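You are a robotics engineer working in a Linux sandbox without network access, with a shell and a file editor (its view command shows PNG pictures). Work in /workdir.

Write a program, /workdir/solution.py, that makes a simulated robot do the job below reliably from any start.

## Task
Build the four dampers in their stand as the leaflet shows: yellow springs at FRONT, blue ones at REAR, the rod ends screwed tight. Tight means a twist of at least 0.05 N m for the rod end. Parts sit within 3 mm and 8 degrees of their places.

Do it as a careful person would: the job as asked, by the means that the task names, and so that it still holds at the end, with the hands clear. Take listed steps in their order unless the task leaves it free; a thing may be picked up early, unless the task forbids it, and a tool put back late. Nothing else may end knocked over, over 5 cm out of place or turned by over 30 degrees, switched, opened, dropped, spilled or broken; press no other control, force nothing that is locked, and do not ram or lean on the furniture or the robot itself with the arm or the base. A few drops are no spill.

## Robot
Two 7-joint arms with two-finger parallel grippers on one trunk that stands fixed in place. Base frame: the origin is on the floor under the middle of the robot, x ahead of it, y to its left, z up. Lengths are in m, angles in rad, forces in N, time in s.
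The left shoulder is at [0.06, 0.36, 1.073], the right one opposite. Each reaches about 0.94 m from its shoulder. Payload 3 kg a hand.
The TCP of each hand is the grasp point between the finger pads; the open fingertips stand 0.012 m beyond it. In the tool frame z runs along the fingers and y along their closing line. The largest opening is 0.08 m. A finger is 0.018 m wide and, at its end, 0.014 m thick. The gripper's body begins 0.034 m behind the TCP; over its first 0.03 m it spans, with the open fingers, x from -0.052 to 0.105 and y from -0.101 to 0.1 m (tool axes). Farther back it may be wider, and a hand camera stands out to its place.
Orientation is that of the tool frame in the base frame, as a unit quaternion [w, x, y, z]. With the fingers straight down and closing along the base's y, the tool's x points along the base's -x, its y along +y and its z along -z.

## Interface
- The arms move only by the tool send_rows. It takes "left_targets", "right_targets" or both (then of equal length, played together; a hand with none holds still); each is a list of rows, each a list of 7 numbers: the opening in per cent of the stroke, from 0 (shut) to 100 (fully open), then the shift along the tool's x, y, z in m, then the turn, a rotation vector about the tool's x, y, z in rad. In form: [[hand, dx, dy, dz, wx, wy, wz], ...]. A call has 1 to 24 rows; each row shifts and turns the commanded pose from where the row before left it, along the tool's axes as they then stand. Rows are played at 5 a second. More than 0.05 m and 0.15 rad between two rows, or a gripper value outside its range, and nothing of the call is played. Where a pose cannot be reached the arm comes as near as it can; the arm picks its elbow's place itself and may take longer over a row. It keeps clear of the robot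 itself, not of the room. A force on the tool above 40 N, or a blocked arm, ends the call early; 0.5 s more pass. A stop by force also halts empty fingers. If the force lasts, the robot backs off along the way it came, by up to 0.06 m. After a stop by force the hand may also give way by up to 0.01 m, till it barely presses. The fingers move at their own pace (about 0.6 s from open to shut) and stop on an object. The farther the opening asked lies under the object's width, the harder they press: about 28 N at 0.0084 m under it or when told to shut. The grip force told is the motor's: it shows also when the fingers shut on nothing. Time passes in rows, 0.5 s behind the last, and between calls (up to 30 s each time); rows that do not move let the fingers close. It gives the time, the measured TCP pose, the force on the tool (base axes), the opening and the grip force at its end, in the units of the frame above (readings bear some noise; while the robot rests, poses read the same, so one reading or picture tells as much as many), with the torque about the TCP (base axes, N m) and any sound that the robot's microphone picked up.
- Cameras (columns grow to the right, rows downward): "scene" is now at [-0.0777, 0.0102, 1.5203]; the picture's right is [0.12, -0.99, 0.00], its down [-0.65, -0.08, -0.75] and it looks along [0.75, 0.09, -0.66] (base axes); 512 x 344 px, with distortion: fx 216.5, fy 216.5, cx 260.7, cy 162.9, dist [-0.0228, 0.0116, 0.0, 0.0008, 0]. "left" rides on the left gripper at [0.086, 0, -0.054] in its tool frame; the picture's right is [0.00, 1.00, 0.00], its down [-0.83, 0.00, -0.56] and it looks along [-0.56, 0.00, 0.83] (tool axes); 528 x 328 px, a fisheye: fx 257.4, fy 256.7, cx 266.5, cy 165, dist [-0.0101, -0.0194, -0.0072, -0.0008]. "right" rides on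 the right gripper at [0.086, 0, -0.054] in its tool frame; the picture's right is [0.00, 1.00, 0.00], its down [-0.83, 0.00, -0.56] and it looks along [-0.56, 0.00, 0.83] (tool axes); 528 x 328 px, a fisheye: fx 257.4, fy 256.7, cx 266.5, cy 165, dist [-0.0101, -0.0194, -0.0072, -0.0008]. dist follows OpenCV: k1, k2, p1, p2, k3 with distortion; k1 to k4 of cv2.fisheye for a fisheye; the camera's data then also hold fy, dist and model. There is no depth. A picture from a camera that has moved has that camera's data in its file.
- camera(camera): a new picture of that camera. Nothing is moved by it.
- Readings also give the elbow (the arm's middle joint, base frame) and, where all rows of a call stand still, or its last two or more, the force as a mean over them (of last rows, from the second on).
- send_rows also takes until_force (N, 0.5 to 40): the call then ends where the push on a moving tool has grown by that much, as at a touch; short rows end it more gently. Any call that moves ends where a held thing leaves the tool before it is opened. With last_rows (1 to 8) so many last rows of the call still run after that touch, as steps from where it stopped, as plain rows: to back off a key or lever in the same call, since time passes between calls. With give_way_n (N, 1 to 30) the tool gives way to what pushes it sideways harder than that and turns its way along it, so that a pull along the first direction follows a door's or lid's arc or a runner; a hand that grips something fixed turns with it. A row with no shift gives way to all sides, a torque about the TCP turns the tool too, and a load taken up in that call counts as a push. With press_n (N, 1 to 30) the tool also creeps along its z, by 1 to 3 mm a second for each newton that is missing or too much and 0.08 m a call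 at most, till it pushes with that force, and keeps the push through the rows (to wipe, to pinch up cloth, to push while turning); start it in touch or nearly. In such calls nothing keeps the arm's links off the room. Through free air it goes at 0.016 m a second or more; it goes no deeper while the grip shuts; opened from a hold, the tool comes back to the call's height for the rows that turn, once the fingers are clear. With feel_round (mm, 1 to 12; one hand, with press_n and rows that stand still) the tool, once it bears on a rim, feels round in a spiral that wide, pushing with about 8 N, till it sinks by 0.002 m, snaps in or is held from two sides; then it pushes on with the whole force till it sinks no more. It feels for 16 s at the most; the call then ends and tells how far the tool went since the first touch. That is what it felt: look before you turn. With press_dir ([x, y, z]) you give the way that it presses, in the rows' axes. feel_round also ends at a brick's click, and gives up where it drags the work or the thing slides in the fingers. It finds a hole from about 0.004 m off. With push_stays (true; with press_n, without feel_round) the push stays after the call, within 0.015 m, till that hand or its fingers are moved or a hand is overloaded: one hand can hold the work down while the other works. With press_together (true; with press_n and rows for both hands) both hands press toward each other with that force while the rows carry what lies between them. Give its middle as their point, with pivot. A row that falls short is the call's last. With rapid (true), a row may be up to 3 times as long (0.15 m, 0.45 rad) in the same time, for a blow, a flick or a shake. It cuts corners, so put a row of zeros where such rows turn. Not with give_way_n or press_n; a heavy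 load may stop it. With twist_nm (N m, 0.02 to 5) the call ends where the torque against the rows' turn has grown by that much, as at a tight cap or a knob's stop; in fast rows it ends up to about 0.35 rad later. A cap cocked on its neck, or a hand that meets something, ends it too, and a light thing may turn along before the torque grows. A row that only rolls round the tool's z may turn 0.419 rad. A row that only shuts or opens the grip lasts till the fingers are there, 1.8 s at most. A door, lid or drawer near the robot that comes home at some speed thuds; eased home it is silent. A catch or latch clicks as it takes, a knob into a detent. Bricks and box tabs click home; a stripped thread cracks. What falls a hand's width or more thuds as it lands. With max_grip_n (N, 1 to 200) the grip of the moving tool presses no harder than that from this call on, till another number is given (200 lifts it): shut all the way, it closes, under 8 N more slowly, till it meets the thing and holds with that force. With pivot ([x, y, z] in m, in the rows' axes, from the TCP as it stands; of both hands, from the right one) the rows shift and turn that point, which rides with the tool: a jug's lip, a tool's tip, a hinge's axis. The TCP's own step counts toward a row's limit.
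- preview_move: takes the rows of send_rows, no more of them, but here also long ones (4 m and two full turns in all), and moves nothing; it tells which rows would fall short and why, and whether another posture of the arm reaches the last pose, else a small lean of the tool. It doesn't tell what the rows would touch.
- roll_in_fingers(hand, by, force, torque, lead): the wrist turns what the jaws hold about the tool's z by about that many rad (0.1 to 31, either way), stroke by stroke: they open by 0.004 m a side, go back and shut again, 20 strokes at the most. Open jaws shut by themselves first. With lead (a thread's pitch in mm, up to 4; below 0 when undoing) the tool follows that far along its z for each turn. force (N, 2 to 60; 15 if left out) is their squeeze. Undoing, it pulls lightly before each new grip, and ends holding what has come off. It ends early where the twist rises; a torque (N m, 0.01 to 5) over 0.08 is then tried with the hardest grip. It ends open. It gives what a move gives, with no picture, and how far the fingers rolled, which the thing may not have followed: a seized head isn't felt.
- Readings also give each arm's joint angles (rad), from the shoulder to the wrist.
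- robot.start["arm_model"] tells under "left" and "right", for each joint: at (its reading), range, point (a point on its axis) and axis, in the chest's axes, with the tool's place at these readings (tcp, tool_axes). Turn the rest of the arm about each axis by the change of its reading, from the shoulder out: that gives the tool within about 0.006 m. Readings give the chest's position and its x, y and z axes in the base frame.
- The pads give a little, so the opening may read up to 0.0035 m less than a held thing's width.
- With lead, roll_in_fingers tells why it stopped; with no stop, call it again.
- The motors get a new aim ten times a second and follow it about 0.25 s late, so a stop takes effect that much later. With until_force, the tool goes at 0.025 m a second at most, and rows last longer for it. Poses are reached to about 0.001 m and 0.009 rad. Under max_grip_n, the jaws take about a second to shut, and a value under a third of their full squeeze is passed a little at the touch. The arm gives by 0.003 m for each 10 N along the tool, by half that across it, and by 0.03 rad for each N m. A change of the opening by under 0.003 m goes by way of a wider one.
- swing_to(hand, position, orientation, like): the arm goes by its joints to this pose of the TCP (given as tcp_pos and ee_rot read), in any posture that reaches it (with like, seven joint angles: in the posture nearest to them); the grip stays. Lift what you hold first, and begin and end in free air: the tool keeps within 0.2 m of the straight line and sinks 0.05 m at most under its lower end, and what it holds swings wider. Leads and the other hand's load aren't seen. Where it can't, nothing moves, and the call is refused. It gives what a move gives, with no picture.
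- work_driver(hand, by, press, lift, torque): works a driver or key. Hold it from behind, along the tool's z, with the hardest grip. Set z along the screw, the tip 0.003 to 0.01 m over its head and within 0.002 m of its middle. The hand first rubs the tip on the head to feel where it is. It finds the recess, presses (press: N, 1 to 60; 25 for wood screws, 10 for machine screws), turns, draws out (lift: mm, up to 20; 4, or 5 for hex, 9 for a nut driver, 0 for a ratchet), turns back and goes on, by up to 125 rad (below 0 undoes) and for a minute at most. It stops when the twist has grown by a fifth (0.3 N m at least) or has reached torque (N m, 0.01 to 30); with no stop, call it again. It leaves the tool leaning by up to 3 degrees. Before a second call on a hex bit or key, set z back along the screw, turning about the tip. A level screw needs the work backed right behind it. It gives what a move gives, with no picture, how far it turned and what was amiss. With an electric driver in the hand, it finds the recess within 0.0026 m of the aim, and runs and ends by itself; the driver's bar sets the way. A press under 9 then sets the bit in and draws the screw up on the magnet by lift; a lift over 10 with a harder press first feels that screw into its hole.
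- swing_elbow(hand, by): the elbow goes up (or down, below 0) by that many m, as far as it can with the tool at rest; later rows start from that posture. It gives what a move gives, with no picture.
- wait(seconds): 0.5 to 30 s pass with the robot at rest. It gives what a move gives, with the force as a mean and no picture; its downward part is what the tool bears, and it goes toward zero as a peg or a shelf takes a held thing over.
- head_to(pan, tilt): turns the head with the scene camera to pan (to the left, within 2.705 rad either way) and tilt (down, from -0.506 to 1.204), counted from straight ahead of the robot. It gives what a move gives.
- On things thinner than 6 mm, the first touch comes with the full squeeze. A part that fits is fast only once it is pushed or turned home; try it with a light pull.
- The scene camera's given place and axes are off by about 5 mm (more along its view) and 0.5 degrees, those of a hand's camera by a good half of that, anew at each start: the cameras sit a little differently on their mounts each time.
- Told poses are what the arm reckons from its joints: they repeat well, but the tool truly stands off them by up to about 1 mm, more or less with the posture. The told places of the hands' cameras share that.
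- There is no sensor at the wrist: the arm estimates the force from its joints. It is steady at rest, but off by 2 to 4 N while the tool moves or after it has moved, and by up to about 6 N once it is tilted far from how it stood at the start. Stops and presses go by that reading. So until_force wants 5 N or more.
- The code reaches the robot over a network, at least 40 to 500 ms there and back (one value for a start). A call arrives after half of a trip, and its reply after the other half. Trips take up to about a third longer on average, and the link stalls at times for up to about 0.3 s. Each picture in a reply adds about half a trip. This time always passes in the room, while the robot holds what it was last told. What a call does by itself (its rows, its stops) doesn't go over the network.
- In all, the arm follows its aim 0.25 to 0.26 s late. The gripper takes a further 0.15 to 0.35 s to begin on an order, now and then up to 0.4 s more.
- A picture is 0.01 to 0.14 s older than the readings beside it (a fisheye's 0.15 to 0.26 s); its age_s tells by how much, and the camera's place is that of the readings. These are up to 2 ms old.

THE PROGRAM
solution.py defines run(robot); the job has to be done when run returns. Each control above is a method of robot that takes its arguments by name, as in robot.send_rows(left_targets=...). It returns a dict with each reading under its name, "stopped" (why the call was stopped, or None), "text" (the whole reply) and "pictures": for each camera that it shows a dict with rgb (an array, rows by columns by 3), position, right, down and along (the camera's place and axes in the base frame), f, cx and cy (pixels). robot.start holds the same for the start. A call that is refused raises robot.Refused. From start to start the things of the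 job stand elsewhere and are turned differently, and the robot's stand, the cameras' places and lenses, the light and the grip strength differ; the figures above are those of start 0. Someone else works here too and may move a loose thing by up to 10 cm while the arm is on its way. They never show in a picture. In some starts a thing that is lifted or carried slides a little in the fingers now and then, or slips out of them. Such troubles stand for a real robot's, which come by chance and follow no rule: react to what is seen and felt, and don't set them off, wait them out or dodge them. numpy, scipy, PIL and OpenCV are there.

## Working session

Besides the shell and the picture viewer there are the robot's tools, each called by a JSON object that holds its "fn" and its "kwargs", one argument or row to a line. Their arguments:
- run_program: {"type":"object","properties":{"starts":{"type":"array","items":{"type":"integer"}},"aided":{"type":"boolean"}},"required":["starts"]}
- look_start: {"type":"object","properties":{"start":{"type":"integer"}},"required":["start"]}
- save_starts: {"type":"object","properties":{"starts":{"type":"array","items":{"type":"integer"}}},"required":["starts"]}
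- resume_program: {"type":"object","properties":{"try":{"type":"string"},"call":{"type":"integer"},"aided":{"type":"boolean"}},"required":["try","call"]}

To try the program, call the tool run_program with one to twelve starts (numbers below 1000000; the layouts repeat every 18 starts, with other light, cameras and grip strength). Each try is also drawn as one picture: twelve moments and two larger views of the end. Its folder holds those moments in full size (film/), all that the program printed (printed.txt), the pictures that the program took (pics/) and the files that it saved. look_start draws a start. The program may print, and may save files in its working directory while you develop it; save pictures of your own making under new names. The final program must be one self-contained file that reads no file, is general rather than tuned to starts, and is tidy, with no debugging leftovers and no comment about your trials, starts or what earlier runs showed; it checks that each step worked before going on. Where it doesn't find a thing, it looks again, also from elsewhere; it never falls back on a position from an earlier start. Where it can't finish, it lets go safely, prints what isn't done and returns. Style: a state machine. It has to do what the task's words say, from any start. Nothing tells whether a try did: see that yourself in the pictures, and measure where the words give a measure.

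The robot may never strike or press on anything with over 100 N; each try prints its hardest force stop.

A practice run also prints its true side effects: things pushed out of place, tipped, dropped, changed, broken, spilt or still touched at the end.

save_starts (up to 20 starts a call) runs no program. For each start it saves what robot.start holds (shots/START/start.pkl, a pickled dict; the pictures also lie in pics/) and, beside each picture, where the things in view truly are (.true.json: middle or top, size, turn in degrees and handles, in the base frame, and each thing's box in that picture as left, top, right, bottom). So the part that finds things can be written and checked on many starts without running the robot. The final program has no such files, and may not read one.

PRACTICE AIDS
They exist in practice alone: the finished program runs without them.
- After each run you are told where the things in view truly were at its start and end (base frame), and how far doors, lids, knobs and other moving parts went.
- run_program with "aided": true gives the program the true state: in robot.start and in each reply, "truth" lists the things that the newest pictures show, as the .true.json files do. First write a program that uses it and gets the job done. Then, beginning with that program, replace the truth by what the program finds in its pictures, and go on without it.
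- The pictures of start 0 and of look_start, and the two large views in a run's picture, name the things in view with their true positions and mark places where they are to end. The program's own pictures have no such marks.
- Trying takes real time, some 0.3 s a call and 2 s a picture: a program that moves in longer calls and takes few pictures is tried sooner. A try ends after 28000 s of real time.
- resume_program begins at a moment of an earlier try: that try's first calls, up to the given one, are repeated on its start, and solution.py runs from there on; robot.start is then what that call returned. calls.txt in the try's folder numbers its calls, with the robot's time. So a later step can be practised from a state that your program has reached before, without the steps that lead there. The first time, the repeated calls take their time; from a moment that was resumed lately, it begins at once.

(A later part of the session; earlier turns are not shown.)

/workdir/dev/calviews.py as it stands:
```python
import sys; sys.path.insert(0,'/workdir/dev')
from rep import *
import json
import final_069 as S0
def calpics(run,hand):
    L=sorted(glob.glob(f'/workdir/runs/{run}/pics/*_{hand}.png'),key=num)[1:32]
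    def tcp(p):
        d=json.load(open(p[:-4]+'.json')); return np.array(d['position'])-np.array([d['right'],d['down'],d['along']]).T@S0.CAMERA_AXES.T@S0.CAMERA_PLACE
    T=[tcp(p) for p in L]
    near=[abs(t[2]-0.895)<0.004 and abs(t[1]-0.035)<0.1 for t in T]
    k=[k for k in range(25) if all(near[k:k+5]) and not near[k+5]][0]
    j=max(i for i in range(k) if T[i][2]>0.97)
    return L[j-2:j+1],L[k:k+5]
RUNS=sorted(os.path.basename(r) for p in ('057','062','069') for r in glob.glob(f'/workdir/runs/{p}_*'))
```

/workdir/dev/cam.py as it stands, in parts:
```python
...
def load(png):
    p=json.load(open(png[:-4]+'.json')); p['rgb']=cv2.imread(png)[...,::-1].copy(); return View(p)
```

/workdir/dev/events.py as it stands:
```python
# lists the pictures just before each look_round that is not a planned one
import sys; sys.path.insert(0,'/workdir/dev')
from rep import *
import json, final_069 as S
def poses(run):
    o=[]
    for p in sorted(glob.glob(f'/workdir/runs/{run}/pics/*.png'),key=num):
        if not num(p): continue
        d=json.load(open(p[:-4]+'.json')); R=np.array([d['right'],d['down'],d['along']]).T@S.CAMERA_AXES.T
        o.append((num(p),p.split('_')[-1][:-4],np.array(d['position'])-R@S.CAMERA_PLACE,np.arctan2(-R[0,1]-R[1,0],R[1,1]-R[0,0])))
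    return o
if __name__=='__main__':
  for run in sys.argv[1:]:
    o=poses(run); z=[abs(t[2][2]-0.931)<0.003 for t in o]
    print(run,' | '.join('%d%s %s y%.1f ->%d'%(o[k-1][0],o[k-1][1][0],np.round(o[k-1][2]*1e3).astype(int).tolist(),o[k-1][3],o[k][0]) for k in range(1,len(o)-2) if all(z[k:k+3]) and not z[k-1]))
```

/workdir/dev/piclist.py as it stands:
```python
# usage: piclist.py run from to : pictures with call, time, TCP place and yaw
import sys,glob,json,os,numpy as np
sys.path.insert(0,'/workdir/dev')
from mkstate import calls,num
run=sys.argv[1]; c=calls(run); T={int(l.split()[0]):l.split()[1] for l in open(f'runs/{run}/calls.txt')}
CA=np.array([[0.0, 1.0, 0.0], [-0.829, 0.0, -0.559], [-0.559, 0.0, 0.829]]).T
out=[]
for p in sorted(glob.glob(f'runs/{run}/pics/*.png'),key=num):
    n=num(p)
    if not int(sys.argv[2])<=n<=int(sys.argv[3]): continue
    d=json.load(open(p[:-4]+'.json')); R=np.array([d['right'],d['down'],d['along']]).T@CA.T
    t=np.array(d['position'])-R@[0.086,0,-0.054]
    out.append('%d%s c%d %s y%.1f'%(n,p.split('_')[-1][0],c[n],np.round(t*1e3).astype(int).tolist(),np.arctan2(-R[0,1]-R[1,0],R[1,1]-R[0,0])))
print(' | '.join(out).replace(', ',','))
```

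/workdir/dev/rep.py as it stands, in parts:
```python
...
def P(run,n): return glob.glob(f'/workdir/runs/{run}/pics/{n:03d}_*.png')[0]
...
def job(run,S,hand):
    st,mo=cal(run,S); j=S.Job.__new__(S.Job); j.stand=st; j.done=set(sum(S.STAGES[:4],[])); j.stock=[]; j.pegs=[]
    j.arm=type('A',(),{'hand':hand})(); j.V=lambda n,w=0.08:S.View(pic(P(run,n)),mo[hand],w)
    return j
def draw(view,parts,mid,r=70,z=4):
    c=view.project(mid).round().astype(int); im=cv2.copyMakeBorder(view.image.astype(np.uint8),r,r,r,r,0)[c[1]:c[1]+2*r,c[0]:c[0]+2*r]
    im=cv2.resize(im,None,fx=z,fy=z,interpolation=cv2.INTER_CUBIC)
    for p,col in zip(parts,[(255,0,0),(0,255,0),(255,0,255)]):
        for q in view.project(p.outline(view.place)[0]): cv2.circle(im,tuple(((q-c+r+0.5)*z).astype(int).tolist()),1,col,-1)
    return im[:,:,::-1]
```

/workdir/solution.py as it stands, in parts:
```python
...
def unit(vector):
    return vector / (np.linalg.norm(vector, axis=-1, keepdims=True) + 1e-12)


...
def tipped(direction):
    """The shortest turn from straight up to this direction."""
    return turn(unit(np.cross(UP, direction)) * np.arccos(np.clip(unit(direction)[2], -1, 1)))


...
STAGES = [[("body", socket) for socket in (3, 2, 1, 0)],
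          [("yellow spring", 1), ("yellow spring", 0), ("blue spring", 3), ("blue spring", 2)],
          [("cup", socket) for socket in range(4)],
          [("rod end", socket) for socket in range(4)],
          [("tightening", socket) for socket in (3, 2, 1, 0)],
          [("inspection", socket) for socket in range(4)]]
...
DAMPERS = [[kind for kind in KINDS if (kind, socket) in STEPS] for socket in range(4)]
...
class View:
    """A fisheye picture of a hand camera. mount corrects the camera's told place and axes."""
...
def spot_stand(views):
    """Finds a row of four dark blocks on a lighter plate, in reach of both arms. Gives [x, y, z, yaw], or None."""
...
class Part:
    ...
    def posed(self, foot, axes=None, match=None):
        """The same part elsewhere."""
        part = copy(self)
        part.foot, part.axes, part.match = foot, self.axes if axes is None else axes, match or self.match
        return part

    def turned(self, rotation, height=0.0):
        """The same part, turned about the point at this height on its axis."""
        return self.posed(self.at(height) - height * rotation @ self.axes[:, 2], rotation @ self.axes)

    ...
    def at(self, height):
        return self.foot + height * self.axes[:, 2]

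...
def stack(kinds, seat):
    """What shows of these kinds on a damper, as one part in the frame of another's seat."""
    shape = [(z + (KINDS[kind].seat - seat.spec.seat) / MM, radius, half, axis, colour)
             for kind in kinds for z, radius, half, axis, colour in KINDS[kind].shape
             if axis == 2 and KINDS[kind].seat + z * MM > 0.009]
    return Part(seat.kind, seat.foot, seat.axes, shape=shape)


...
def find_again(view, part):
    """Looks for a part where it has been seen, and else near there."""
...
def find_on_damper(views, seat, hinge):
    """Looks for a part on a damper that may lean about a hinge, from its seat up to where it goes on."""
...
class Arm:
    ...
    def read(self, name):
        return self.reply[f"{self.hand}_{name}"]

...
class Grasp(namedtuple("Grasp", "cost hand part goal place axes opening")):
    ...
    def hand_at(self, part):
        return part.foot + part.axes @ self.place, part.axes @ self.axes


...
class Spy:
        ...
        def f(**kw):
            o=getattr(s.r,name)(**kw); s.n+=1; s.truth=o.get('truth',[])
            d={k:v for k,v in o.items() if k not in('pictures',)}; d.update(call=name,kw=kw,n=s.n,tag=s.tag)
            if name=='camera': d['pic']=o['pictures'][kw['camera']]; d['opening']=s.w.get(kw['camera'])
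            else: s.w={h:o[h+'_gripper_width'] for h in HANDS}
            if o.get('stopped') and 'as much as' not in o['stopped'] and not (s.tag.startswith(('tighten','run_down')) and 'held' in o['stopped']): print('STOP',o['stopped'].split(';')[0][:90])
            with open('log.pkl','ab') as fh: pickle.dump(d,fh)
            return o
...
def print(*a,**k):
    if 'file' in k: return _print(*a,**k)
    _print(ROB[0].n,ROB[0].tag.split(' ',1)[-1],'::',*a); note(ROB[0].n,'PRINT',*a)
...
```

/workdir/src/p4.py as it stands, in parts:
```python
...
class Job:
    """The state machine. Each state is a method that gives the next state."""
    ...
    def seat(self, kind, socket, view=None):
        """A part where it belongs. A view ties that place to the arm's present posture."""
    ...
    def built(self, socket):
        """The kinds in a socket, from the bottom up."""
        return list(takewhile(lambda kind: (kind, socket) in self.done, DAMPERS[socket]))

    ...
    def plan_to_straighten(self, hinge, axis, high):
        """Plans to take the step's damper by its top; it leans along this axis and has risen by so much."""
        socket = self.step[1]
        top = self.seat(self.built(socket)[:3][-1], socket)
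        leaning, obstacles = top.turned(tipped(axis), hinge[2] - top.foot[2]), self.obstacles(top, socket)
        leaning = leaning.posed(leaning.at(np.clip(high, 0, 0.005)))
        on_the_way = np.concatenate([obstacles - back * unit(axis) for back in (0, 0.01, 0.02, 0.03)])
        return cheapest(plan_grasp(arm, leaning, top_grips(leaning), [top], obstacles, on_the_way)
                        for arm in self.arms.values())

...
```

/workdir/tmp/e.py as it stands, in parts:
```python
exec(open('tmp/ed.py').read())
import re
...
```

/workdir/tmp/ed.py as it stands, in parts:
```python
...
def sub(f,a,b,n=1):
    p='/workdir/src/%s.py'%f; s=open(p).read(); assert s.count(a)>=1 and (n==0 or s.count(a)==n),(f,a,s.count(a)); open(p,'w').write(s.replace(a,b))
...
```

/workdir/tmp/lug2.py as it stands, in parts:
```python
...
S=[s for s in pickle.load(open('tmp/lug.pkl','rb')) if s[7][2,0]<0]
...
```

```bash
cd /workdir && ./mk.sh src/p4.py && cat > tmp/a.py <<'E'
import sys; sys.path.insert(0,'dev')
from events import *
import solution as S
for run,n,k,nb in [('069_start132',549,3,4),('069_start132',563,3,4),('069_start132',574,3,4),('069_start128',937,1,4),('069_start129',379,2,3),('069_start133',417,3,3),('069_start134',584,3,4),('062_start116',440,0,3),('062_start116',461,0,3),('062_start117',604,3,4),('062_start120',515,2,4)]:
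    o=poses(run); i=[t[0] for t in o].index(n); 
    j=job(run,S,o[i-1][1]); V=[j.V(t[0]) for t in o[i-3:i]]; hinge=j.seat('body',k).at(0.0055); kinds=S.DAMPERS[k][:nb]
    top=S.find_on_damper(V,j.seat(kinds[-1],k),hinge)
    axis,up=(p.at(p.length/2)-hinge for p in (top,j.seat(top.kind,k))); high=np.linalg.norm(axis)-up[2]
    v=job(run,S,o[i][1]).V(n,0.034); out=[]
    for part in (j.seat('cup',k),S.stack(kinds[1:3],j.seat('cup',k)),S.stack(kinds[:3],j.seat('cup',k)),S.stack(kinds,j.seat('cup',k))):
        l=part.turned(S.tipped(axis),hinge[2]-part.foot[2]); l=l.posed(l.at(np.clip(high,0,0.005))); f=S.find_again(v,l)
        out.append('%.2f %s'%(f.match,np.round((f.foot-l.foot)[:2]*1e3,1)))
    print(run[-3:],n,'m %.2f lean %.2f high %.1f'%(top.match,np.arccos(S.unit(axis)[2]),high*1e3),' | '.join(out))
E
python3 tmp/a.py; python3 dev/piclist.py 069_start125 365 540
```

```text
132 549 m 0.89 lean 0.25 high 2.3 0.29 [-3.5 -0.1] | 0.75 [0.1 0.1] | 0.72 [0.1 0.1] | 0.75 [0.1 0.1]
132 563 m 0.92 lean 0.25 high 2.5 0.45 [-3.3  1.7] | 0.82 [-0.1  0.2] | 0.72 [-0.   0.3] | 0.76 [-0.1  0.3]
132 574 m 0.92 lean 0.25 high 2.5 0.59 [-0.1  0.4] | 0.80 [0.2 0.8] | 0.74 [0.2 0.8] | 0.79 [0.2 0.6]
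128 937 m 0.82 lean 0.25 high 2.6 0.81 [-0.8  0.7] | 0.89 [-0.9  0.6] | 0.86 [-0.9  0.6] | 0.88 [-0.8  0.6]
129 379 m 0.99 lean 0.21 high 1.5 0.70 [ 0.6 -0. ] | 0.86 [0.7 0.2] | 0.86 [0.7 0.2] | 0.86 [0.7 0.2]
133 417 m 0.86 lean 0.21 high 1.9 0.92 [ 0.6 -0.7] | 0.96 [ 0.6 -0.6] | 0.85 [ 0.5 -0.6] | 0.85 [ 0.5 -0.6]
134 584 m 0.93 lean 0.20 high 1.3 0.71 [0.3 0.3] | 0.87 [0.4 0.6] | 0.83 [0.5 0.7] | 0.85 [0.4 0.6]
116 440 m 0.97 lean 0.15 high 2.2 0.93 [0.4 0.2] | 0.73 [-0.2 -2.1] | 0.78 [ 0.1 -1.9] | 0.78 [ 0.1 -1.9]
116 461 m 0.94 lean 0.25 high 2.3 0.98 [0.5 0. ] | 0.98 [0.4 0.1] | 0.97 [0.4 0.1] | 0.97 [0.4 0.1]
117 604 m 0.93 lean 0.21 high 3.1 0.88 [ 0.4 -0.1] | 0.95 [ 0.7 -0. ] | 0.89 [0.7 0. ] | 0.92 [0.7 0. ]
120 515 m 0.90 lean 0.19 high 2.0 0.83 [-0.5  0.2] | 0.92 [-0.3  0.3] | 0.86 [-0.3  0.3] | 0.87 [-0.3  0.2]
366r c323 [808,-138,796] y-0.1 | 378r c334 [765,-50,893] y-0.0 | 385r c341 [764,-50,896] y-0.0 | 389r c345 [759,-224,807] y1.5 | 401r c356 [765,117,895] y0.5 | 409r c364 [765,118,863] y0.5 | 411r c366 [765,118,868] y0.5 | 418r c372 [765,118,896] y0.5 | 422r c376 [765,-136,807] y1.5 | 433r c387 [765,62,894] y0.5 | 437r c391 [766,63,884] y0.5 | 442r c395 [766,64,884] y0.5 | 446r c399 [764,63,884] y0.5 | 450r c403 [764,64,884] y0.5 | 454r c407 [766,62,884] y0.5 | 462r c415 [767,64,859] y0.5 | 464r c417 [767,64,864] y0.5 | 466r c419 [767,65,883] y0.5 | 471r c423 [763,62,884] y0.5 | 475r c427 [766,64,884] y0.5 | 494l c445 [759,77,931] y-1.0 | 496l c447 [752,65,930] y-0.1 | 498l c449 [755,52,931] y0.8 | 502r c453 [550,-298,981] y0.4 | 504r c455 [666,-198,981] y0.7 | 507r c457 [586,-39,981] y0.4 | 510r c460 [766,-137,808] y1.5 | 521r c471 [765,62,895] y0.5 | 526r c476 [765,63,863] y0.5 | 528r c478 [765,63,868] y0.5 | 535r c484 [765,63,896] y0.5 | 539r c488 [763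,-181,808] y1.5
```

```bash
cd /workdir && python3 - <<'E'
exec(open('tmp/ed.py').read())
sub('p4','''        top = self.seat(self.built(socket)[:3][-1], socket)
''','''        kinds = self.built(socket)[:3][-2:]
        top = stack(kinds, self.seat(kinds[-1], socket))
''')
E
./mk.sh src/p4.py && cat > tmp/a.py <<'E'
import sys; sys.path.insert(0,'dev')
from calviews import *
import solution as S, final_069 as S0, pickle, time
# the stand is still spotted
for run in RUNS:
    for hand in ('right','left'):
        L=sorted(glob.glob(f'/workdir/runs/{run}/pics/*_{hand}.png'),key=num)[1:4]
        g=S.spot_stand([S.View(pic(p),np.zeros(6),0.08) for p in L])
        if g is None or np.linalg.norm(g[:2]-[.765,.035])>0.025: print(run,hand,g)
# straightening plans, old and new
class R: start=pickle.load(open(sorted(glob.glob('shots/*/start.pkl'))[0],'rb'))
for nb in (1,2,3,4):
    for k,ax in ((3,[-0.2,0,1]),(1,[-0.1,0.22,1])):
        o=[]
        for M in (S0,S):
            j=M.Job(R); j.stand={h:np.array([.765,.035,.76,0]) for h in M.HANDS}; j.done=set(sum(M.STAGES[:nb],[])); j.step=('tightening',k)
            g=j.plan_to_straighten(j.seat('body',k).at(0.0055),np.array(ax)*0.1,0.002)
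            o.append('%s %.1f %s hover %s'%(g.hand,g.cost,np.round(g.hand_at(g.part)[0]*1e3),np.round(g.part.at(g.part.length+0.03)*1e3)))
        print(nb,k,*o,sep=' | ')
E
python3 tmp/a.py; awk 'length>120' solution.py | wc -l; cp solution.py tmp/final_071.py; cp -r src tmp/src_071
```

```text
057_start108 right [ 0.774 -0.077  0.76   0.12 ]
069_start126 right [ 0.772 -0.079  0.76   0.12 ]
1 | 3 | right 0.5 [753. -49. 816.] hover [741. -49. 875.] | right 0.5 [753. -49. 816.] hover [741. -49. 875.]
1 | 1 | left 0.8 [759.  76. 815.] hover [753.  89. 874.] | left 0.8 [759.  76. 815.] hover [753.  89. 874.]
2 | 3 | right 0.3 [752. -49. 820.] hover [744. -49. 859.] | right 0.3 [752. -49. 820.] hover [741. -49. 875.]
2 | 1 | left 0.8 [759.  77. 819.] hover [755.  86. 858.] | left 0.8 [759.  77. 819.] hover [753.  89. 874.]
3 | 3 | right 0.3 [747. -49. 842.] hover [742. -49. 868.] | right 0.3 [747. -49. 842.] hover [742. -49. 868.]
3 | 1 | left 0.8 [756.  82. 841.] hover [754.  88. 867.] | left 0.8 [756.  82. 841.] hover [754.  88. 867.]
4 | 3 | right 0.3 [747. -49. 842.] hover [742. -49. 868.] | right 0.3 [747. -49. 842.] hover [742. -49. 868.]
4 | 1 | left 0.8 [756.  82. 842.] hover [754.  88. 867.] | left 0.8 [756.  82. 842.] hover [754.  88. 867.]
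0
```

{"fn": "run_program", "kwargs": {
  "starts": [136,137,138,139,140,141,142,143,144,145,146,147]
}}

```text
start 136: the program ran to its end; ended at 2059 s after 1234 calls; force stops 0; side effects: none; picture: runs/071_start136/film.png
truly, at the start (base frame, m): damper body middle [0.782, 0.331, 0.793], turned -81.0 degrees; damper spring middle [0.609, 0.317, 0.778], turned -63.0 degrees; spring cup middle [0.801, -0.121, 0.758], turned -82.0 degrees; damper body middle [0.789, 0.287, 0.793], turned -81.0 degrees; damper spring middle [0.649, 0.239, 0.778], turned -63.0 degrees; spring cup middle [0.807, -0.165, 0.758], turned -82.0 degrees; damper body middle [0.796, 0.244, 0.793], turned -81.0 degrees; damper spring middle [0.669, 0.2, 0.778], turned -63.0 degrees; spring cup middle [0.814, -0.208, 0.758], turned -82.0 degrees; damper body middle [0.802, 0.2, 0.793], turned -81.0 degrees; damper spring middle [0.629, 0.278, 0.778], turned -63.0 degrees; spring cup middle [0.82, -0.252, 0.758], turned -82.0 degrees; rod end middle [0.757, -0.128, 0.765], turned -82.0 degrees; rod end middle [0.764, -0.171, 0.765], turned -82.0 degrees; rod end middle [0.77, -0.215, 0.765], turned -82.0 degrees; rod end middle [0.777, -0.258, 0.765], turned -82.0 degrees
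truly, at the end (base frame, m): damper body middle [0.765, -0.049, 0.797], turned -95.0 degrees; damper spring middle [0.765, 0.118, 0.804], turned -57.0 degrees; spring cup middle [0.765, -0.049, 0.832], turned -78.0 degrees; damper body middle [0.765, 0.007, 0.797], turned -95.0 degrees; damper spring middle [0.764, 0.063, 0.804], turned -63.0 degrees; spring cup middle [0.765, 0.007, 0.832], turned -47.0 degrees; damper body middle [0.765, 0.119, 0.797], turned -95.0 degrees; damper spring middle [0.766, 0.007, 0.804], turned -76.0 degrees; spring cup middle [0.765, 0.063, 0.832], turned -37.0 degrees; damper body middle [0.765, 0.063, 0.797], turned -95.0 degrees; damper spring middle [0.765, -0.05, 0.804], turned -86.0 degrees; spring cup middle [0.765, 0.119, 0.832], turned -38.0 degrees; rod end middle [0.765, 0.007, 0.852], turned 146.0 degrees; rod end middle [0.765, -0.049, 0.852], turned 128.0 degrees; rod end middle [0.765, 0.119, 0.852], turned 168.0 degrees; rod end middle [0.765, 0.063, 0.852], turned -14.0 degrees
All four dampers are built and tight.

start 137: the program ran to its end; ended at 2038 s after 1270 calls; force stops 0; side effects: none; picture: runs/071_start137/film.png
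truly, at the start (base frame, m): damper body middle [0.821, 0.387, 0.793], turned -88.0 degrees; damper spring middle [0.741, 0.393, 0.778], turned -102.0 degrees; spring cup middle [0.784, -0.17, 0.758], turned -81.0 degrees; damper body middle [0.823, 0.343, 0.793], turned -88.0 degrees; damper spring middle [0.722, 0.307, 0.778], turned -102.0 degrees; spring cup middle [0.791, -0.213, 0.758], turned -81.0 degrees; damper body middle [0.824, 0.299, 0.793], turned -88.0 degrees; damper spring middle [0.713, 0.264, 0.778], turned -102.0 degrees; spring cup middle [0.798, -0.256, 0.758], turned -81.0 degrees; damper body middle [0.825, 0.255, 0.793], turned -88.0 degrees; damper spring middle [0.732, 0.35, 0.778], turned -102.0 degrees; spring cup middle [0.805, -0.3, 0.758], turned -81.0 degrees; rod end middle [0.741, -0.177, 0.765], turned -81.0 degrees; rod end middle [0.748, -0.22, 0.765], turned -81.0 degrees; rod end middle [0.755, -0.263, 0.765], turned -81.0 degrees; rod end middle [0.762, -0.307, 0.765], turned -81.0 degrees
truly, at the end (base frame, m): damper body middle [0.765, -0.049, 0.797], turned -94.0 degrees; damper spring middle [0.765, 0.118, 0.804], turned -132.0 degrees; spring cup middle [0.765, -0.05, 0.832], turned -82.0 degrees; damper body middle [0.765, 0.007, 0.797], turned -95.0 degrees; damper spring middle [0.766, 0.063, 0.804], turned -134.0 degrees; spring cup middle [0.765, 0.007, 0.832], turned -20.0 degrees; damper body middle [0.765, 0.119, 0.797], turned -95.0 degrees; damper spring middle [0.765, 0.007, 0.804], turned -123.0 degrees; spring cup middle [0.766, 0.063, 0.832], turned -29.0 degrees; damper body middle [0.765, 0.063, 0.797], turned -95.0 degrees; damper spring middle [0.765, -0.05, 0.804], turned -124.0 degrees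; spring cup middle [0.765, 0.119, 0.832], turned -34.0 degrees; rod end middle [0.765, 0.063, 0.852], turned -11.0 degrees; rod end middle [0.765, 0.007, 0.852], turned -38.0 degrees; rod end middle [0.765, -0.049, 0.852], turned -39.0 degrees; rod end middle [0.765, 0.119, 0.852], turned 174.0 degrees
check_part: the cup is not seen in its place
All four dampers are built and tight.

start 138: the program ran to its end; ended at 2323 s after 1346 calls; force stops 0; side effects: none; picture: runs/071_start138/film.png
truly, at the start (base frame, m): damper body middle [0.808, 0.382, 0.793], turned -92.0 degrees; damper spring middle [0.612, 0.322, 0.778], turned -71.0 degrees; spring cup middle [0.789, -0.215, 0.758], turned -113.0 degrees; damper body middle [0.806, 0.339, 0.793], turned -92.0 degrees; damper spring middle [0.641, 0.238, 0.778], turned -71.0 degrees; spring cup middle [0.771, -0.255, 0.758], turned -113.0 degrees; damper body middle [0.804, 0.295, 0.793], turned -92.0 degrees; damper spring middle [0.655, 0.197, 0.778], turned -71.0 degrees; spring cup middle [0.754, -0.295, 0.758], turned -113.0 degrees; damper body middle [0.802, 0.251, 0.793], turned -92.0 degrees; damper spring middle [0.626, 0.28, 0.778], turned -71.0 degrees; spring cup middle [0.736, -0.336, 0.758], turned -113.0 degrees; rod end middle [0.749, -0.197, 0.765], turned -113.0 degrees; rod end middle [0.731, -0.238, 0.765], turned -113.0 degrees; rod end middle [0.714, -0.278, 0.765], turned -113.0 degrees; rod end middle [0.696, -0.318, 0.765], turned -113.0 degrees
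truly, at the end (base frame, m): damper body middle [0.765, -0.049, 0.797], turned -95.0 degrees; damper spring middle [0.766, 0.118, 0.804], turned -61.0 degrees; spring cup middle [0.765, 0.118, 0.832], turned -97.0 degrees; damper body middle [0.765, 0.007, 0.797], turned -95.0 degrees; damper spring middle [0.766, 0.062, 0.804], turned -61.0 degrees; spring cup middle [0.765, 0.062, 0.832], turned -99.0 degrees; damper body middle [0.765, 0.063, 0.797], turned -95.0 degrees; damper spring middle [0.764, 0.007, 0.804], turned -86.0 degrees; spring cup middle [0.764, 0.007, 0.832], turned -125.0 degrees; damper body middle [0.765, 0.119, 0.797], turned -95.0 degrees; damper spring middle [0.766, -0.049, 0.804], turned -99.0 degrees; spring cup middle [0.765, -0.049, 0.832], turned -102.0 degrees; rod end middle [0.765, 0.063, 0.852], turned 165.0 degrees; rod end middle [0.765, 0.007, 0.852], turned 137.0 degrees; rod end middle [0.765, 0.119, 0.852], turned 168.0 degrees; rod end middle [0.765, -0.049, 0.852], turned 137.0 degrees
carry_part: the body slipped out of the fingers
carry_part: the yellow spring slipped out of the fingers
All four dampers are built and tight.

start 139: the program ran to its end; ended at 1858 s after 1245 calls; force stops 0; side effects: none; picture: runs/071_start139/film.png
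truly, at the start (base frame, m): damper body middle [0.88, 0.319, 0.793], turned -108.0 degrees; damper spring middle [0.74, 0.409, 0.778], turned -116.0 degrees; spring cup middle [0.688, -0.091, 0.758], turned -87.0 degrees; damper body middle [0.867, 0.277, 0.793], turned -108.0 degrees; damper spring middle [0.7, 0.33, 0.778], turned -116.0 degrees; spring cup middle [0.69, -0.135, 0.758], turned -87.0 degrees; damper body middle [0.853, 0.236, 0.793], turned -108.0 degrees; damper spring middle [0.681, 0.291, 0.778], turned -116.0 degrees; spring cup middle [0.691, -0.179, 0.758], turned -87.0 degrees; damper body middle [0.839, 0.194, 0.793], turned -108.0 degrees; damper spring middle [0.72, 0.37, 0.778], turned -116.0 degrees; spring cup middle [0.693, -0.223, 0.758], turned -87.0 degrees; rod end middle [0.644, -0.093, 0.765], turned -87.0 degrees; rod end middle [0.646, -0.137, 0.765], turned -87.0 degrees; rod end middle [0.648, -0.181, 0.765], turned -87.0 degrees; rod end middle [0.65, -0.225, 0.765], turned -87.0 degrees
truly, at the end (base frame, m): damper body middle [0.765, -0.049, 0.797], turned -95.0 degrees; damper spring middle [0.765, 0.063, 0.804], turned -135.0 degrees; spring cup middle [0.766, 0.119, 0.832], turned -99.0 degrees; damper body middle [0.765, 0.007, 0.797], turned -95.0 degrees; damper spring middle [0.766, 0.118, 0.804], turned -131.0 degrees; spring cup middle [0.764, 0.063, 0.832], turned -106.0 degrees; damper body middle [0.765, 0.119, 0.797], turned -95.0 degrees; damper spring middle [0.765, 0.006, 0.804], turned -136.0 degrees; spring cup middle [0.765, -0.049, 0.832], turned -97.0 degrees; damper body middle [0.765, 0.063, 0.797], turned -95.0 degrees; damper spring middle [0.765, -0.049, 0.804], turned -145.0 degrees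; spring cup middle [0.765, 0.006, 0.832], turned -44.0 degrees; rod end middle [0.765, 0.063, 0.852], turned 165.0 degrees; rod end middle [0.765, -0.049, 0.852], turned 139.0 degrees; rod end middle [0.765, 0.119, 0.852], turned 165.0 degrees; rod end middle [0.765, 0.007, 0.852], turned -34.0 degrees
All four dampers are built and tight.

start 140: the program ran to its end; ended at 1944 s after 1239 calls; force stops 0; side effects: none; picture: runs/071_start140/film.png
truly, at the start (base frame, m): damper body middle [0.853, 0.402, 0.793], turned -72.0 degrees; damper spring middle [0.626, 0.266, 0.778], turned -93.0 degrees; spring cup middle [0.755, -0.23, 0.758], turned -112.0 degrees; damper body middle [0.867, 0.36, 0.793], turned -72.0 degrees; damper spring middle [0.622, 0.178, 0.778], turned -93.0 degrees; spring cup middle [0.739, -0.271, 0.758], turned -112.0 degrees; damper body middle [0.881, 0.319, 0.793], turned -72.0 degrees; damper spring middle [0.62, 0.134, 0.778], turned -93.0 degrees; spring cup middle [0.722, -0.312, 0.758], turned -112.0 degrees; damper body middle [0.895, 0.277, 0.793], turned -72.0 degrees; damper spring middle [0.624, 0.222, 0.778], turned -93.0 degrees; spring cup middle [0.706, -0.353, 0.758], turned -112.0 degrees; rod end middle [0.714, -0.214, 0.765], turned -112.0 degrees; rod end middle [0.698, -0.255, 0.765], turned -112.0 degrees; rod end middle [0.681, -0.296, 0.765], turned -112.0 degrees; rod end middle [0.665, -0.337, 0.765], turned -112.0 degrees
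truly, at the end (base frame, m): damper body middle [0.765, -0.049, 0.797], turned -93.0 degrees; damper spring middle [0.765, 0.062, 0.804], turned -134.0 degrees; spring cup middle [0.765, 0.118, 0.832], turned -99.0 degrees; damper body middle [0.765, 0.007, 0.797], turned -94.0 degrees; damper spring middle [0.765, 0.118, 0.804], turned -137.0 degrees; spring cup middle [0.765, 0.062, 0.832], turned -106.0 degrees; damper body middle [0.765, 0.063, 0.797], turned -95.0 degrees; damper spring middle [0.765, 0.006, 0.804], turned -106.0 degrees; spring cup middle [0.765, 0.006, 0.832], turned -125.0 degrees; damper body middle [0.765, 0.119, 0.797], turned -95.0 degrees; damper spring middle [0.764, -0.049, 0.804], turned -114.0 degrees; spring cup middle [0.765, -0.049, 0.832], turned -117.0 degrees; rod end middle [0.765, 0.063, 0.852], turned 171.0 degrees; rod end middle [0.765, 0.007, 0.852], turned 153.0 degrees; rod end middle [0.765, 0.119, 0.852], turned 165.0 degrees; rod end middle [0.765, -0.049, 0.852], turned 127.0 degrees
All four dampers are built and tight.

start 141: the program ran to its end; ended at 2229 s after 1322 calls; force stops 0; side effects: none; picture: runs/071_start141/film.png
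truly, at the start (base frame, m): damper body middle [0.775, 0.371, 0.793], turned -66.0 degrees; damper spring middle [0.672, 0.242, 0.778], turned -88.0 degrees; spring cup middle [0.657, -0.125, 0.758], turned -73.0 degrees; damper body middle [0.793, 0.331, 0.793], turned -66.0 degrees; damper spring middle [0.675, 0.154, 0.778], turned -88.0 degrees; spring cup middle [0.67, -0.167, 0.758], turned -73.0 degrees; damper body middle [0.811, 0.291, 0.793], turned -66.0 degrees; damper spring middle [0.677, 0.11, 0.778], turned -88.0 degrees; spring cup middle [0.683, -0.209, 0.758], turned -73.0 degrees; damper body middle [0.829, 0.251, 0.793], turned -66.0 degrees; damper spring middle [0.674, 0.198, 0.778], turned -88.0 degrees; spring cup middle [0.695, -0.251, 0.758], turned -73.0 degrees; rod end middle [0.615, -0.137, 0.765], turned -73.0 degrees; rod end middle [0.628, -0.18, 0.765], turned -73.0 degrees; rod end middle [0.641, -0.222, 0.765], turned -73.0 degrees; rod end middle [0.653, -0.264, 0.765], turned -73.0 degrees
truly, at the end (base frame, m): damper body middle [0.765, -0.049, 0.797], turned -90.0 degrees; damper spring middle [0.766, 0.063, 0.804], turned 96.0 degrees; spring cup middle [0.765, -0.05, 0.832], turned -68.0 degrees; damper body middle [0.765, 0.007, 0.797], turned -95.0 degrees; damper spring middle [0.766, 0.118, 0.804], turned -50.0 degrees; spring cup middle [0.765, 0.006, 0.832], turned -52.0 degrees; damper body middle [0.765, 0.119, 0.797], turned -95.0 degrees; damper spring middle [0.765, 0.007, 0.804], turned -138.0 degrees; spring cup middle [0.765, 0.062, 0.832], turned -27.0 degrees; damper body middle [0.765, 0.063, 0.797], turned -95.0 degrees; damper spring middle [0.765, -0.05, 0.804], turned -92.0 degrees; spring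 cup middle [0.765, 0.119, 0.832], turned -36.0 degrees; rod end middle [0.765, 0.063, 0.852], turned -8.0 degrees; rod end middle [0.765, -0.049, 0.852], turned -58.0 degrees; rod end middle [0.765, 0.007, 0.852], turned -43.0 degrees; rod end middle [0.765, 0.119, 0.852], turned 163.0 degrees
carry_part: the body slipped out of the fingers
carry_part: the yellow spring slipped out of the fingers
All four dampers are built and tight.

start 142: the program ran to its end; ended at 1940 s after 1265 calls; force stops 0; side effects: none; picture: runs/071_start142/film.png
truly, at the start (base frame, m): damper body middle [0.823, 0.386, 0.793], turned -89.0 degrees; damper spring middle [0.625, 0.297, 0.778], turned -56.0 degrees; spring cup middle [0.669, -0.058, 0.758], turned -61.0 degrees; damper body middle [0.824, 0.342, 0.793], turned -89.0 degrees; damper spring middle [0.675, 0.224, 0.778], turned -56.0 degrees; spring cup middle [0.691, -0.096, 0.758], turned -61.0 degrees; damper body middle [0.825, 0.298, 0.793], turned -89.0 degrees; damper spring middle [0.699, 0.188, 0.778], turned -56.0 degrees; spring cup middle [0.712, -0.135, 0.758], turned -61.0 degrees; damper body middle [0.826, 0.254, 0.793], turned -89.0 degrees; damper spring middle [0.65, 0.261, 0.778], turned -56.0 degrees; spring cup middle [0.733, -0.173, 0.758], turned -61.0 degrees; rod end middle [0.631, -0.079, 0.765], turned -61.0 degrees; rod end middle [0.652, -0.118, 0.765], turned -61.0 degrees; rod end middle [0.673, -0.156, 0.765], turned -61.0 degrees; rod end middle [0.695, -0.195, 0.765], turned -61.0 degrees
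truly, at the end (base frame, m): damper body middle [0.765, -0.049, 0.797], turned -90.0 degrees; damper spring middle [0.766, 0.119, 0.804], turned -56.0 degrees; spring cup middle [0.765, -0.049, 0.832], turned -63.0 degrees; damper body middle [0.765, 0.007, 0.797], turned -95.0 degrees; damper spring middle [0.765, 0.062, 0.804], turned -56.0 degrees; spring cup middle [0.765, 0.007, 0.832], turned -46.0 degrees; damper body middle [0.765, 0.119, 0.797], turned -95.0 degrees; damper spring middle [0.766, 0.007, 0.804], turned -66.0 degrees; spring cup middle [0.765, 0.063, 0.832], turned -27.0 degrees; damper body middle [0.765, 0.063, 0.797], turned -95.0 degrees; damper spring middle [0.765, -0.049, 0.804], turned -74.0 degrees; spring cup middle [0.765, 0.119, 0.832], turned -36.0 degrees; rod end middle [0.765, -0.049, 0.852], turned -50.0 degrees; rod end middle [0.765, 0.119, 0.852], turned -21.0 degrees; rod end middle [0.765, 0.007, 0.852], turned -31.0 degrees; rod end middle [0.765, 0.063, 0.852], turned -14.0 degrees
All four dampers are built and tight.

start 143: the program ran to its end; ended at 2061 s after 1341 calls; force stops 1, the hardest at 40 N; side effects: none; picture: runs/071_start143/film.png
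truly, at the start (base frame, m): damper body middle [0.812, 0.399, 0.793], turned -66.0 degrees; damper spring middle [0.65, 0.326, 0.778], turned -62.0 degrees; spring cup middle [0.809, -0.14, 0.758], turned -95.0 degrees; damper body middle [0.83, 0.359, 0.793], turned -66.0 degrees; damper spring middle [0.692, 0.249, 0.778], turned -62.0 degrees; spring cup middle [0.806, -0.184, 0.758], turned -95.0 degrees; damper body middle [0.848, 0.319, 0.793], turned -66.0 degrees; damper spring middle [0.712, 0.21, 0.778], turned -62.0 degrees; spring cup middle [0.802, -0.227, 0.758], turned -95.0 degrees; damper body middle [0.866, 0.279, 0.793], turned -66.0 degrees; damper spring middle [0.671, 0.287, 0.778], turned -62.0 degrees; spring cup middle [0.798, -0.271, 0.758], turned -95.0 degrees; rod end middle [0.766, -0.136, 0.765], turned -95.0 degrees; rod end middle [0.762, -0.18, 0.765], turned -95.0 degrees; rod end middle [0.758, -0.224, 0.765], turned -95.0 degrees; rod end middle [0.755, -0.268, 0.765], turned -95.0 degrees
truly, at the end (base frame, m): damper body middle [0.765, -0.049, 0.797], turned -95.0 degrees; damper spring middle [0.765, 0.063, 0.804], turned -52.0 degrees; spring cup middle [0.765, -0.05, 0.832], turned -95.0 degrees; damper body middle [0.765, 0.007, 0.797], turned -95.0 degrees; damper spring middle [0.765, 0.118, 0.804], turned -57.0 degrees; spring cup middle [0.765, 0.007, 0.832], turned -120.0 degrees; damper body middle [0.765, 0.063, 0.797], turned -88.0 degrees; damper spring middle [0.765, 0.007, 0.804], turned -73.0 degrees; spring cup middle [0.765, 0.118, 0.832], turned -112.0 degrees; damper body middle [0.765, 0.119, 0.797], turned -95.0 degrees; damper spring middle [0.765, -0.05, 0.804], turned -67.0 degrees; spring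 cup middle [0.765, 0.063, 0.832], turned -71.0 degrees; rod end middle [0.765, 0.063, 0.852], turned 150.0 degrees; rod end middle [0.765, 0.007, 0.852], turned 141.0 degrees; rod end middle [0.765, 0.119, 0.852], turned 163.0 degrees; rod end middle [0.765, -0.049, 0.852], turned 131.0 degrees
run_down: the damper does not stand upright
All four dampers are built and tight.

start 144: the program ran to its end; ended at 2245 s after 1252 calls; force stops 0; side effects: none; picture: runs/071_start144/film.png
truly, at the start (base frame, m): damper body middle [0.791, 0.429, 0.793], turned -97.0 degrees; damper spring middle [0.643, 0.361, 0.778], turned -71.0 degrees; spring cup middle [0.78, -0.146, 0.758], turned -112.0 degrees; damper body middle [0.786, 0.385, 0.793], turned -97.0 degrees; damper spring middle [0.672, 0.278, 0.778], turned -71.0 degrees; spring cup middle [0.764, -0.186, 0.758], turned -112.0 degrees; damper body middle [0.781, 0.342, 0.793], turned -97.0 degrees; damper spring middle [0.686, 0.236, 0.778], turned -71.0 degrees; spring cup middle [0.747, -0.227, 0.758], turned -112.0 degrees; damper body middle [0.776, 0.298, 0.793], turned -97.0 degrees; damper spring middle [0.657, 0.319, 0.778], turned -71.0 degrees; spring cup middle [0.73, -0.268, 0.758], turned -112.0 degrees; rod end middle [0.74, -0.129, 0.765], turned -112.0 degrees; rod end middle [0.723, -0.17, 0.765], turned -112.0 degrees; rod end middle [0.706, -0.21, 0.765], turned -112.0 degrees; rod end middle [0.69, -0.251, 0.765], turned -112.0 degrees
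truly, at the end (base frame, m): damper body middle [0.765, -0.049, 0.797], turned -95.0 degrees; damper spring middle [0.764, 0.119, 0.804], turned -58.0 degrees; spring cup middle [0.764, -0.049, 0.832], turned -97.0 degrees; damper body middle [0.765, 0.007, 0.797], turned -95.0 degrees; damper spring middle [0.765, 0.063, 0.804], turned -57.0 degrees; spring cup middle [0.765, 0.063, 0.832], turned -106.0 degrees; damper body middle [0.765, 0.119, 0.797], turned -95.0 degrees; damper spring middle [0.766, 0.008, 0.804], turned -84.0 degrees; spring cup middle [0.765, 0.008, 0.832], turned -103.0 degrees; damper body middle [0.765, 0.063, 0.797], turned -95.0 degrees; damper spring middle [0.764, -0.049, 0.804], turned -87.0 degrees; spring cup middle [0.765, 0.119, 0.832], turned -104.0 degrees; rod end middle [0.765, 0.063, 0.852], turned 166.0 degrees; rod end middle [0.765, 0.007, 0.852], turned 123.0 degrees; rod end middle [0.765, 0.119, 0.852], turned 166.0 degrees; rod end middle [0.765, -0.049, 0.852], turned 123.0 degrees
All four dampers are built and tight.

start 145: the program ran to its end; ended at 2224 s after 1250 calls; force stops 0; side effects: none; picture: runs/071_start145/film.png
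truly, at the start (base frame, m): damper body middle [0.837, 0.321, 0.793], turned -98.0 degrees; damper spring middle [0.734, 0.309, 0.778], turned -126.0 degrees; spring cup middle [0.824, -0.196, 0.758], turned -72.0 degrees; damper body middle [0.831, 0.277, 0.793], turned -98.0 degrees; damper spring middle [0.682, 0.237, 0.778], turned -126.0 degrees; spring cup middle [0.837, -0.238, 0.758], turned -72.0 degrees; damper body middle [0.825, 0.234, 0.793], turned -98.0 degrees; damper spring middle [0.656, 0.202, 0.778], turned -126.0 degrees; spring cup middle [0.851, -0.28, 0.758], turned -72.0 degrees; damper body middle [0.82, 0.19, 0.793], turned -98.0 degrees; damper spring middle [0.708, 0.273, 0.778], turned -126.0 degrees; spring cup middle [0.864, -0.322, 0.758], turned -72.0 degrees; rod end middle [0.782, -0.209, 0.765], turned -72.0 degrees; rod end middle [0.795, -0.251, 0.765], turned -72.0 degrees; rod end middle [0.809, -0.293, 0.765], turned -72.0 degrees; rod end middle [0.822, -0.335, 0.765], turned -72.0 degrees
truly, at the end (base frame, m): damper body middle [0.765, -0.049, 0.797], turned -92.0 degrees; damper spring middle [0.765, 0.119, 0.804], turned -130.0 degrees; spring cup middle [0.765, -0.049, 0.832], turned -75.0 degrees; damper body middle [0.765, 0.007, 0.797], turned -95.0 degrees; damper spring middle [0.766, 0.062, 0.804], turned -134.0 degrees; spring cup middle [0.766, 0.006, 0.832], turned -49.0 degrees; damper body middle [0.765, 0.063, 0.797], turned -94.0 degrees; damper spring middle [0.765, 0.006, 0.804], turned -138.0 degrees; spring cup middle [0.765, 0.063, 0.832], turned -26.0 degrees; damper body middle [0.765, 0.119, 0.797], turned -92.0 degrees; damper spring middle [0.765, -0.049, 0.804], turned -145.0 degrees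; spring cup middle [0.765, 0.119, 0.832], turned -30.0 degrees; rod end middle [0.765, -0.049, 0.852], turned -40.0 degrees; rod end middle [0.765, 0.119, 0.852], turned -56.0 degrees; rod end middle [0.765, 0.007, 0.852], turned -43.0 degrees; rod end middle [0.765, 0.063, 0.852], turned -22.0 degrees
All four dampers are built and tight.

start 146: the program ran to its end; ended at 2291 s after 1240 calls; force stops 0; side effects: none; picture: runs/071_start146/film.png
truly, at the start (base frame, m): damper body middle [0.833, 0.368, 0.793], turned -69.0 degrees; damper spring middle [0.664, 0.403, 0.778], turned -73.0 degrees; spring cup middle [0.66, -0.11, 0.758], turned -75.0 degrees; damper body middle [0.849, 0.327, 0.793], turned -69.0 degrees; damper spring middle [0.69, 0.318, 0.778], turned -73.0 degrees; spring cup middle [0.672, -0.153, 0.758], turned -75.0 degrees; damper body middle [0.864, 0.286, 0.793], turned -69.0 degrees; damper spring middle [0.703, 0.276, 0.778], turned -73.0 degrees; spring cup middle [0.684, -0.195, 0.758], turned -75.0 degrees; damper body middle [0.88, 0.245, 0.793], turned -69.0 degrees; damper spring middle [0.677, 0.36, 0.778], turned -73.0 degrees; spring cup middle [0.695, -0.238, 0.758], turned -75.0 degrees; rod end middle [0.618, -0.122, 0.765], turned -75.0 degrees; rod end middle [0.629, -0.164, 0.765], turned -75.0 degrees; rod end middle [0.641, -0.207, 0.765], turned -75.0 degrees; rod end middle [0.653, -0.249, 0.765], turned -75.0 degrees
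truly, at the end (base frame, m): damper body middle [0.765, -0.049, 0.797], turned -95.0 degrees; damper spring middle [0.765, 0.062, 0.804], turned -56.0 degrees; spring cup middle [0.765, -0.049, 0.832], turned -78.0 degrees; damper body middle [0.765, 0.007, 0.797], turned -95.0 degrees; damper spring middle [0.764, 0.119, 0.804], turned -56.0 degrees; spring cup middle [0.766, 0.007, 0.832], turned -53.0 degrees; damper body middle [0.765, 0.063, 0.797], turned -95.0 degrees; damper spring middle [0.766, 0.007, 0.804], turned -86.0 degrees; spring cup middle [0.765, 0.062, 0.832], turned -28.0 degrees; damper body middle [0.765, 0.119, 0.797], turned -95.0 degrees; damper spring middle [0.764, -0.05, 0.804], turned -87.0 degrees; spring cup middle [0.765, 0.119, 0.832], turned -36.0 degrees; rod end middle [0.765, 0.007, 0.852], turned -43.0 degrees; rod end middle [0.765, 0.063, 0.852], turned -9.0 degrees; rod end middle [0.765, -0.049, 0.852], turned -43.0 degrees; rod end middle [0.765, 0.119, 0.852], turned 162.0 degrees
All four dampers are built and tight.

start 147: the program ran to its end; ended at 1848 s after 1236 calls; force stops 0; side effects: none; picture: runs/071_start147/film.png
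truly, at the start (base frame, m): damper body middle [0.811, 0.395, 0.793], turned -107.0 degrees; damper spring middle [0.684, 0.266, 0.778], turned -86.0 degrees; spring cup middle [0.72, -0.173, 0.758], turned -108.0 degrees; damper body middle [0.798, 0.353, 0.793], turned -107.0 degrees; damper spring middle [0.69, 0.178, 0.778], turned -86.0 degrees; spring cup middle [0.707, -0.215, 0.758], turned -108.0 degrees; damper body middle [0.785, 0.311, 0.793], turned -107.0 degrees; damper spring middle [0.693, 0.134, 0.778], turned -86.0 degrees; spring cup middle [0.693, -0.257, 0.758], turned -108.0 degrees; damper body middle [0.771, 0.269, 0.793], turned -107.0 degrees; damper spring middle [0.687, 0.222, 0.778], turned -86.0 degrees; spring cup middle [0.679, -0.298, 0.758], turned -108.0 degrees; rod end middle [0.679, -0.159, 0.765], turned -108.0 degrees; rod end middle [0.665, -0.201, 0.765], turned -108.0 degrees; rod end middle [0.651, -0.243, 0.765], turned -108.0 degrees; rod end middle [0.637, -0.284, 0.765], turned -108.0 degrees
truly, at the end (base frame, m): damper body middle [0.765, -0.049, 0.797], turned -90.0 degrees; damper spring middle [0.765, 0.119, 0.804], turned -63.0 degrees; spring cup middle [0.765, 0.119, 0.832], turned -98.0 degrees; damper body middle [0.765, 0.007, 0.797], turned -95.0 degrees; damper spring middle [0.766, 0.063, 0.804], turned -57.0 degrees; spring cup middle [0.765, 0.063, 0.832], turned -104.0 degrees; damper body middle [0.765, 0.119, 0.797], turned -95.0 degrees; damper spring middle [0.764, 0.006, 0.804], turned -66.0 degrees; spring cup middle [0.765, 0.007, 0.832], turned -92.0 degrees; damper body middle [0.765, 0.063, 0.797], turned -95.0 degrees; damper spring middle [0.765, -0.05, 0.804], turned -97.0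 degrees; spring cup middle [0.765, -0.049, 0.832], turned -114.0 degrees; rod end middle [0.765, 0.063, 0.852], turned 165.0 degrees; rod end middle [0.765, 0.007, 0.852], turned 155.0 degrees; rod end middle [0.765, 0.119, 0.852], turned 157.0 degrees; rod end middle [0.765, -0.049, 0.852], turned 109.0 degrees
All four dampers are built and tight.
```

```bash
cd /workdir && python3 dev/events.py 071_start143 071_start137 071_start145 071_start147 && python3 - <<'E'
import sys; sys.path.insert(0,'dev')
from events import *
ims=[]
for k in range(136,148):
    run='071_start%d'%k; o=poses(run); t=o[-8]
    v=S.View(pic(P(run,t[0])),np.zeros(6),0.08); im=draw(v,[],np.array([.765,.035,.79]),125,1).copy(); cv2.putText(im,str(k),(4,16),0,0.5,(0,255,255)); ims.append(im)
cv2.imwrite('tmp/m.png',np.vstack([np.hstack(ims[:6]),np.hstack(ims[6:])]))
E
ls runs/*/log.pkl | tail -30 | tr '\n' ' '
```

```text
071_start143 541r [764, -50, 896] y-0.0 ->544 | 641r [763, -50, 884] y-2.7 ->646 | 654r [740, -54, 868] y-0.0 ->668 | 751r [763, -50, 883] y-2.7 ->783 | 960l [765, 4, 882] y1.1 ->991 | 1155l [765, 60, 882] y1.2 ->1179 | 1351l [765, 116, 882] y1.3 ->1384
071_start137 367r [765, 5, 896] y0.2 ->373 | 381l [743, 5, 869] y-0.2 ->394 | 549r [766, -50, 896] y0.0 ->552 | 717r [764, -51, 884] y-2.7 ->749 | 911l [766, 5, 882] y1.1 ->942 | 1098l [766, 61, 883] y1.2 ->1127 | 1284l [766, 117, 884] y1.3 ->1313
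071_start145 516r [765, -50, 895] y0.0 ->519 | 683r [765, -49, 883] y-2.7 ->714 | 875l [764, 7, 882] y1.1 ->910 | 1072l [764, 63, 882] y1.2 ->1105 | 1264l [763, 119, 882] y1.3 ->1295
071_start147 505r [765, -50, 896] y-0.0 ->508 | 672r [764, -50, 883] y-2.7 ->705 | 862l [766, 6, 882] y1.1 ->893 | 1054l [766, 62, 883] y1.2 ->1082 | 1236l [766, 118, 883] y1.3 ->1277
runs/055_start55/log.pkl runs/055_start56/log.pkl runs/055_start57/log.pkl runs/055_start58/log.pkl runs/055_start59/log.pkl runs/055_start60/log.pkl runs/055_start61/log.pkl runs/056_start50/log.pkl runs/056_start53/log.pkl runs/056_start54/log.pkl runs/056_start56/log.pkl runs/056_start62/log.pkl runs/056_start63/log.pkl runs/056_start64/log.pkl runs/056_start65/log.pkl runs/056_start66/log.pkl runs/056_start67/log.pkl runs/058_start68/log.pkl runs/058_start69/log.pkl runs/058_start70/log.pkl runs/058_start71/log.pkl runs/059_start68/log.pkl runs/060_start68/log.pkl runs/063_start119/log.pkl runs/064_start119/log.pkl runs/065_start112/log.pkl runs/066_start112/log.pkl runs/067_start112/log.pkl runs/068_start112/log.pkl runs/070_start133/log.pkl 
```

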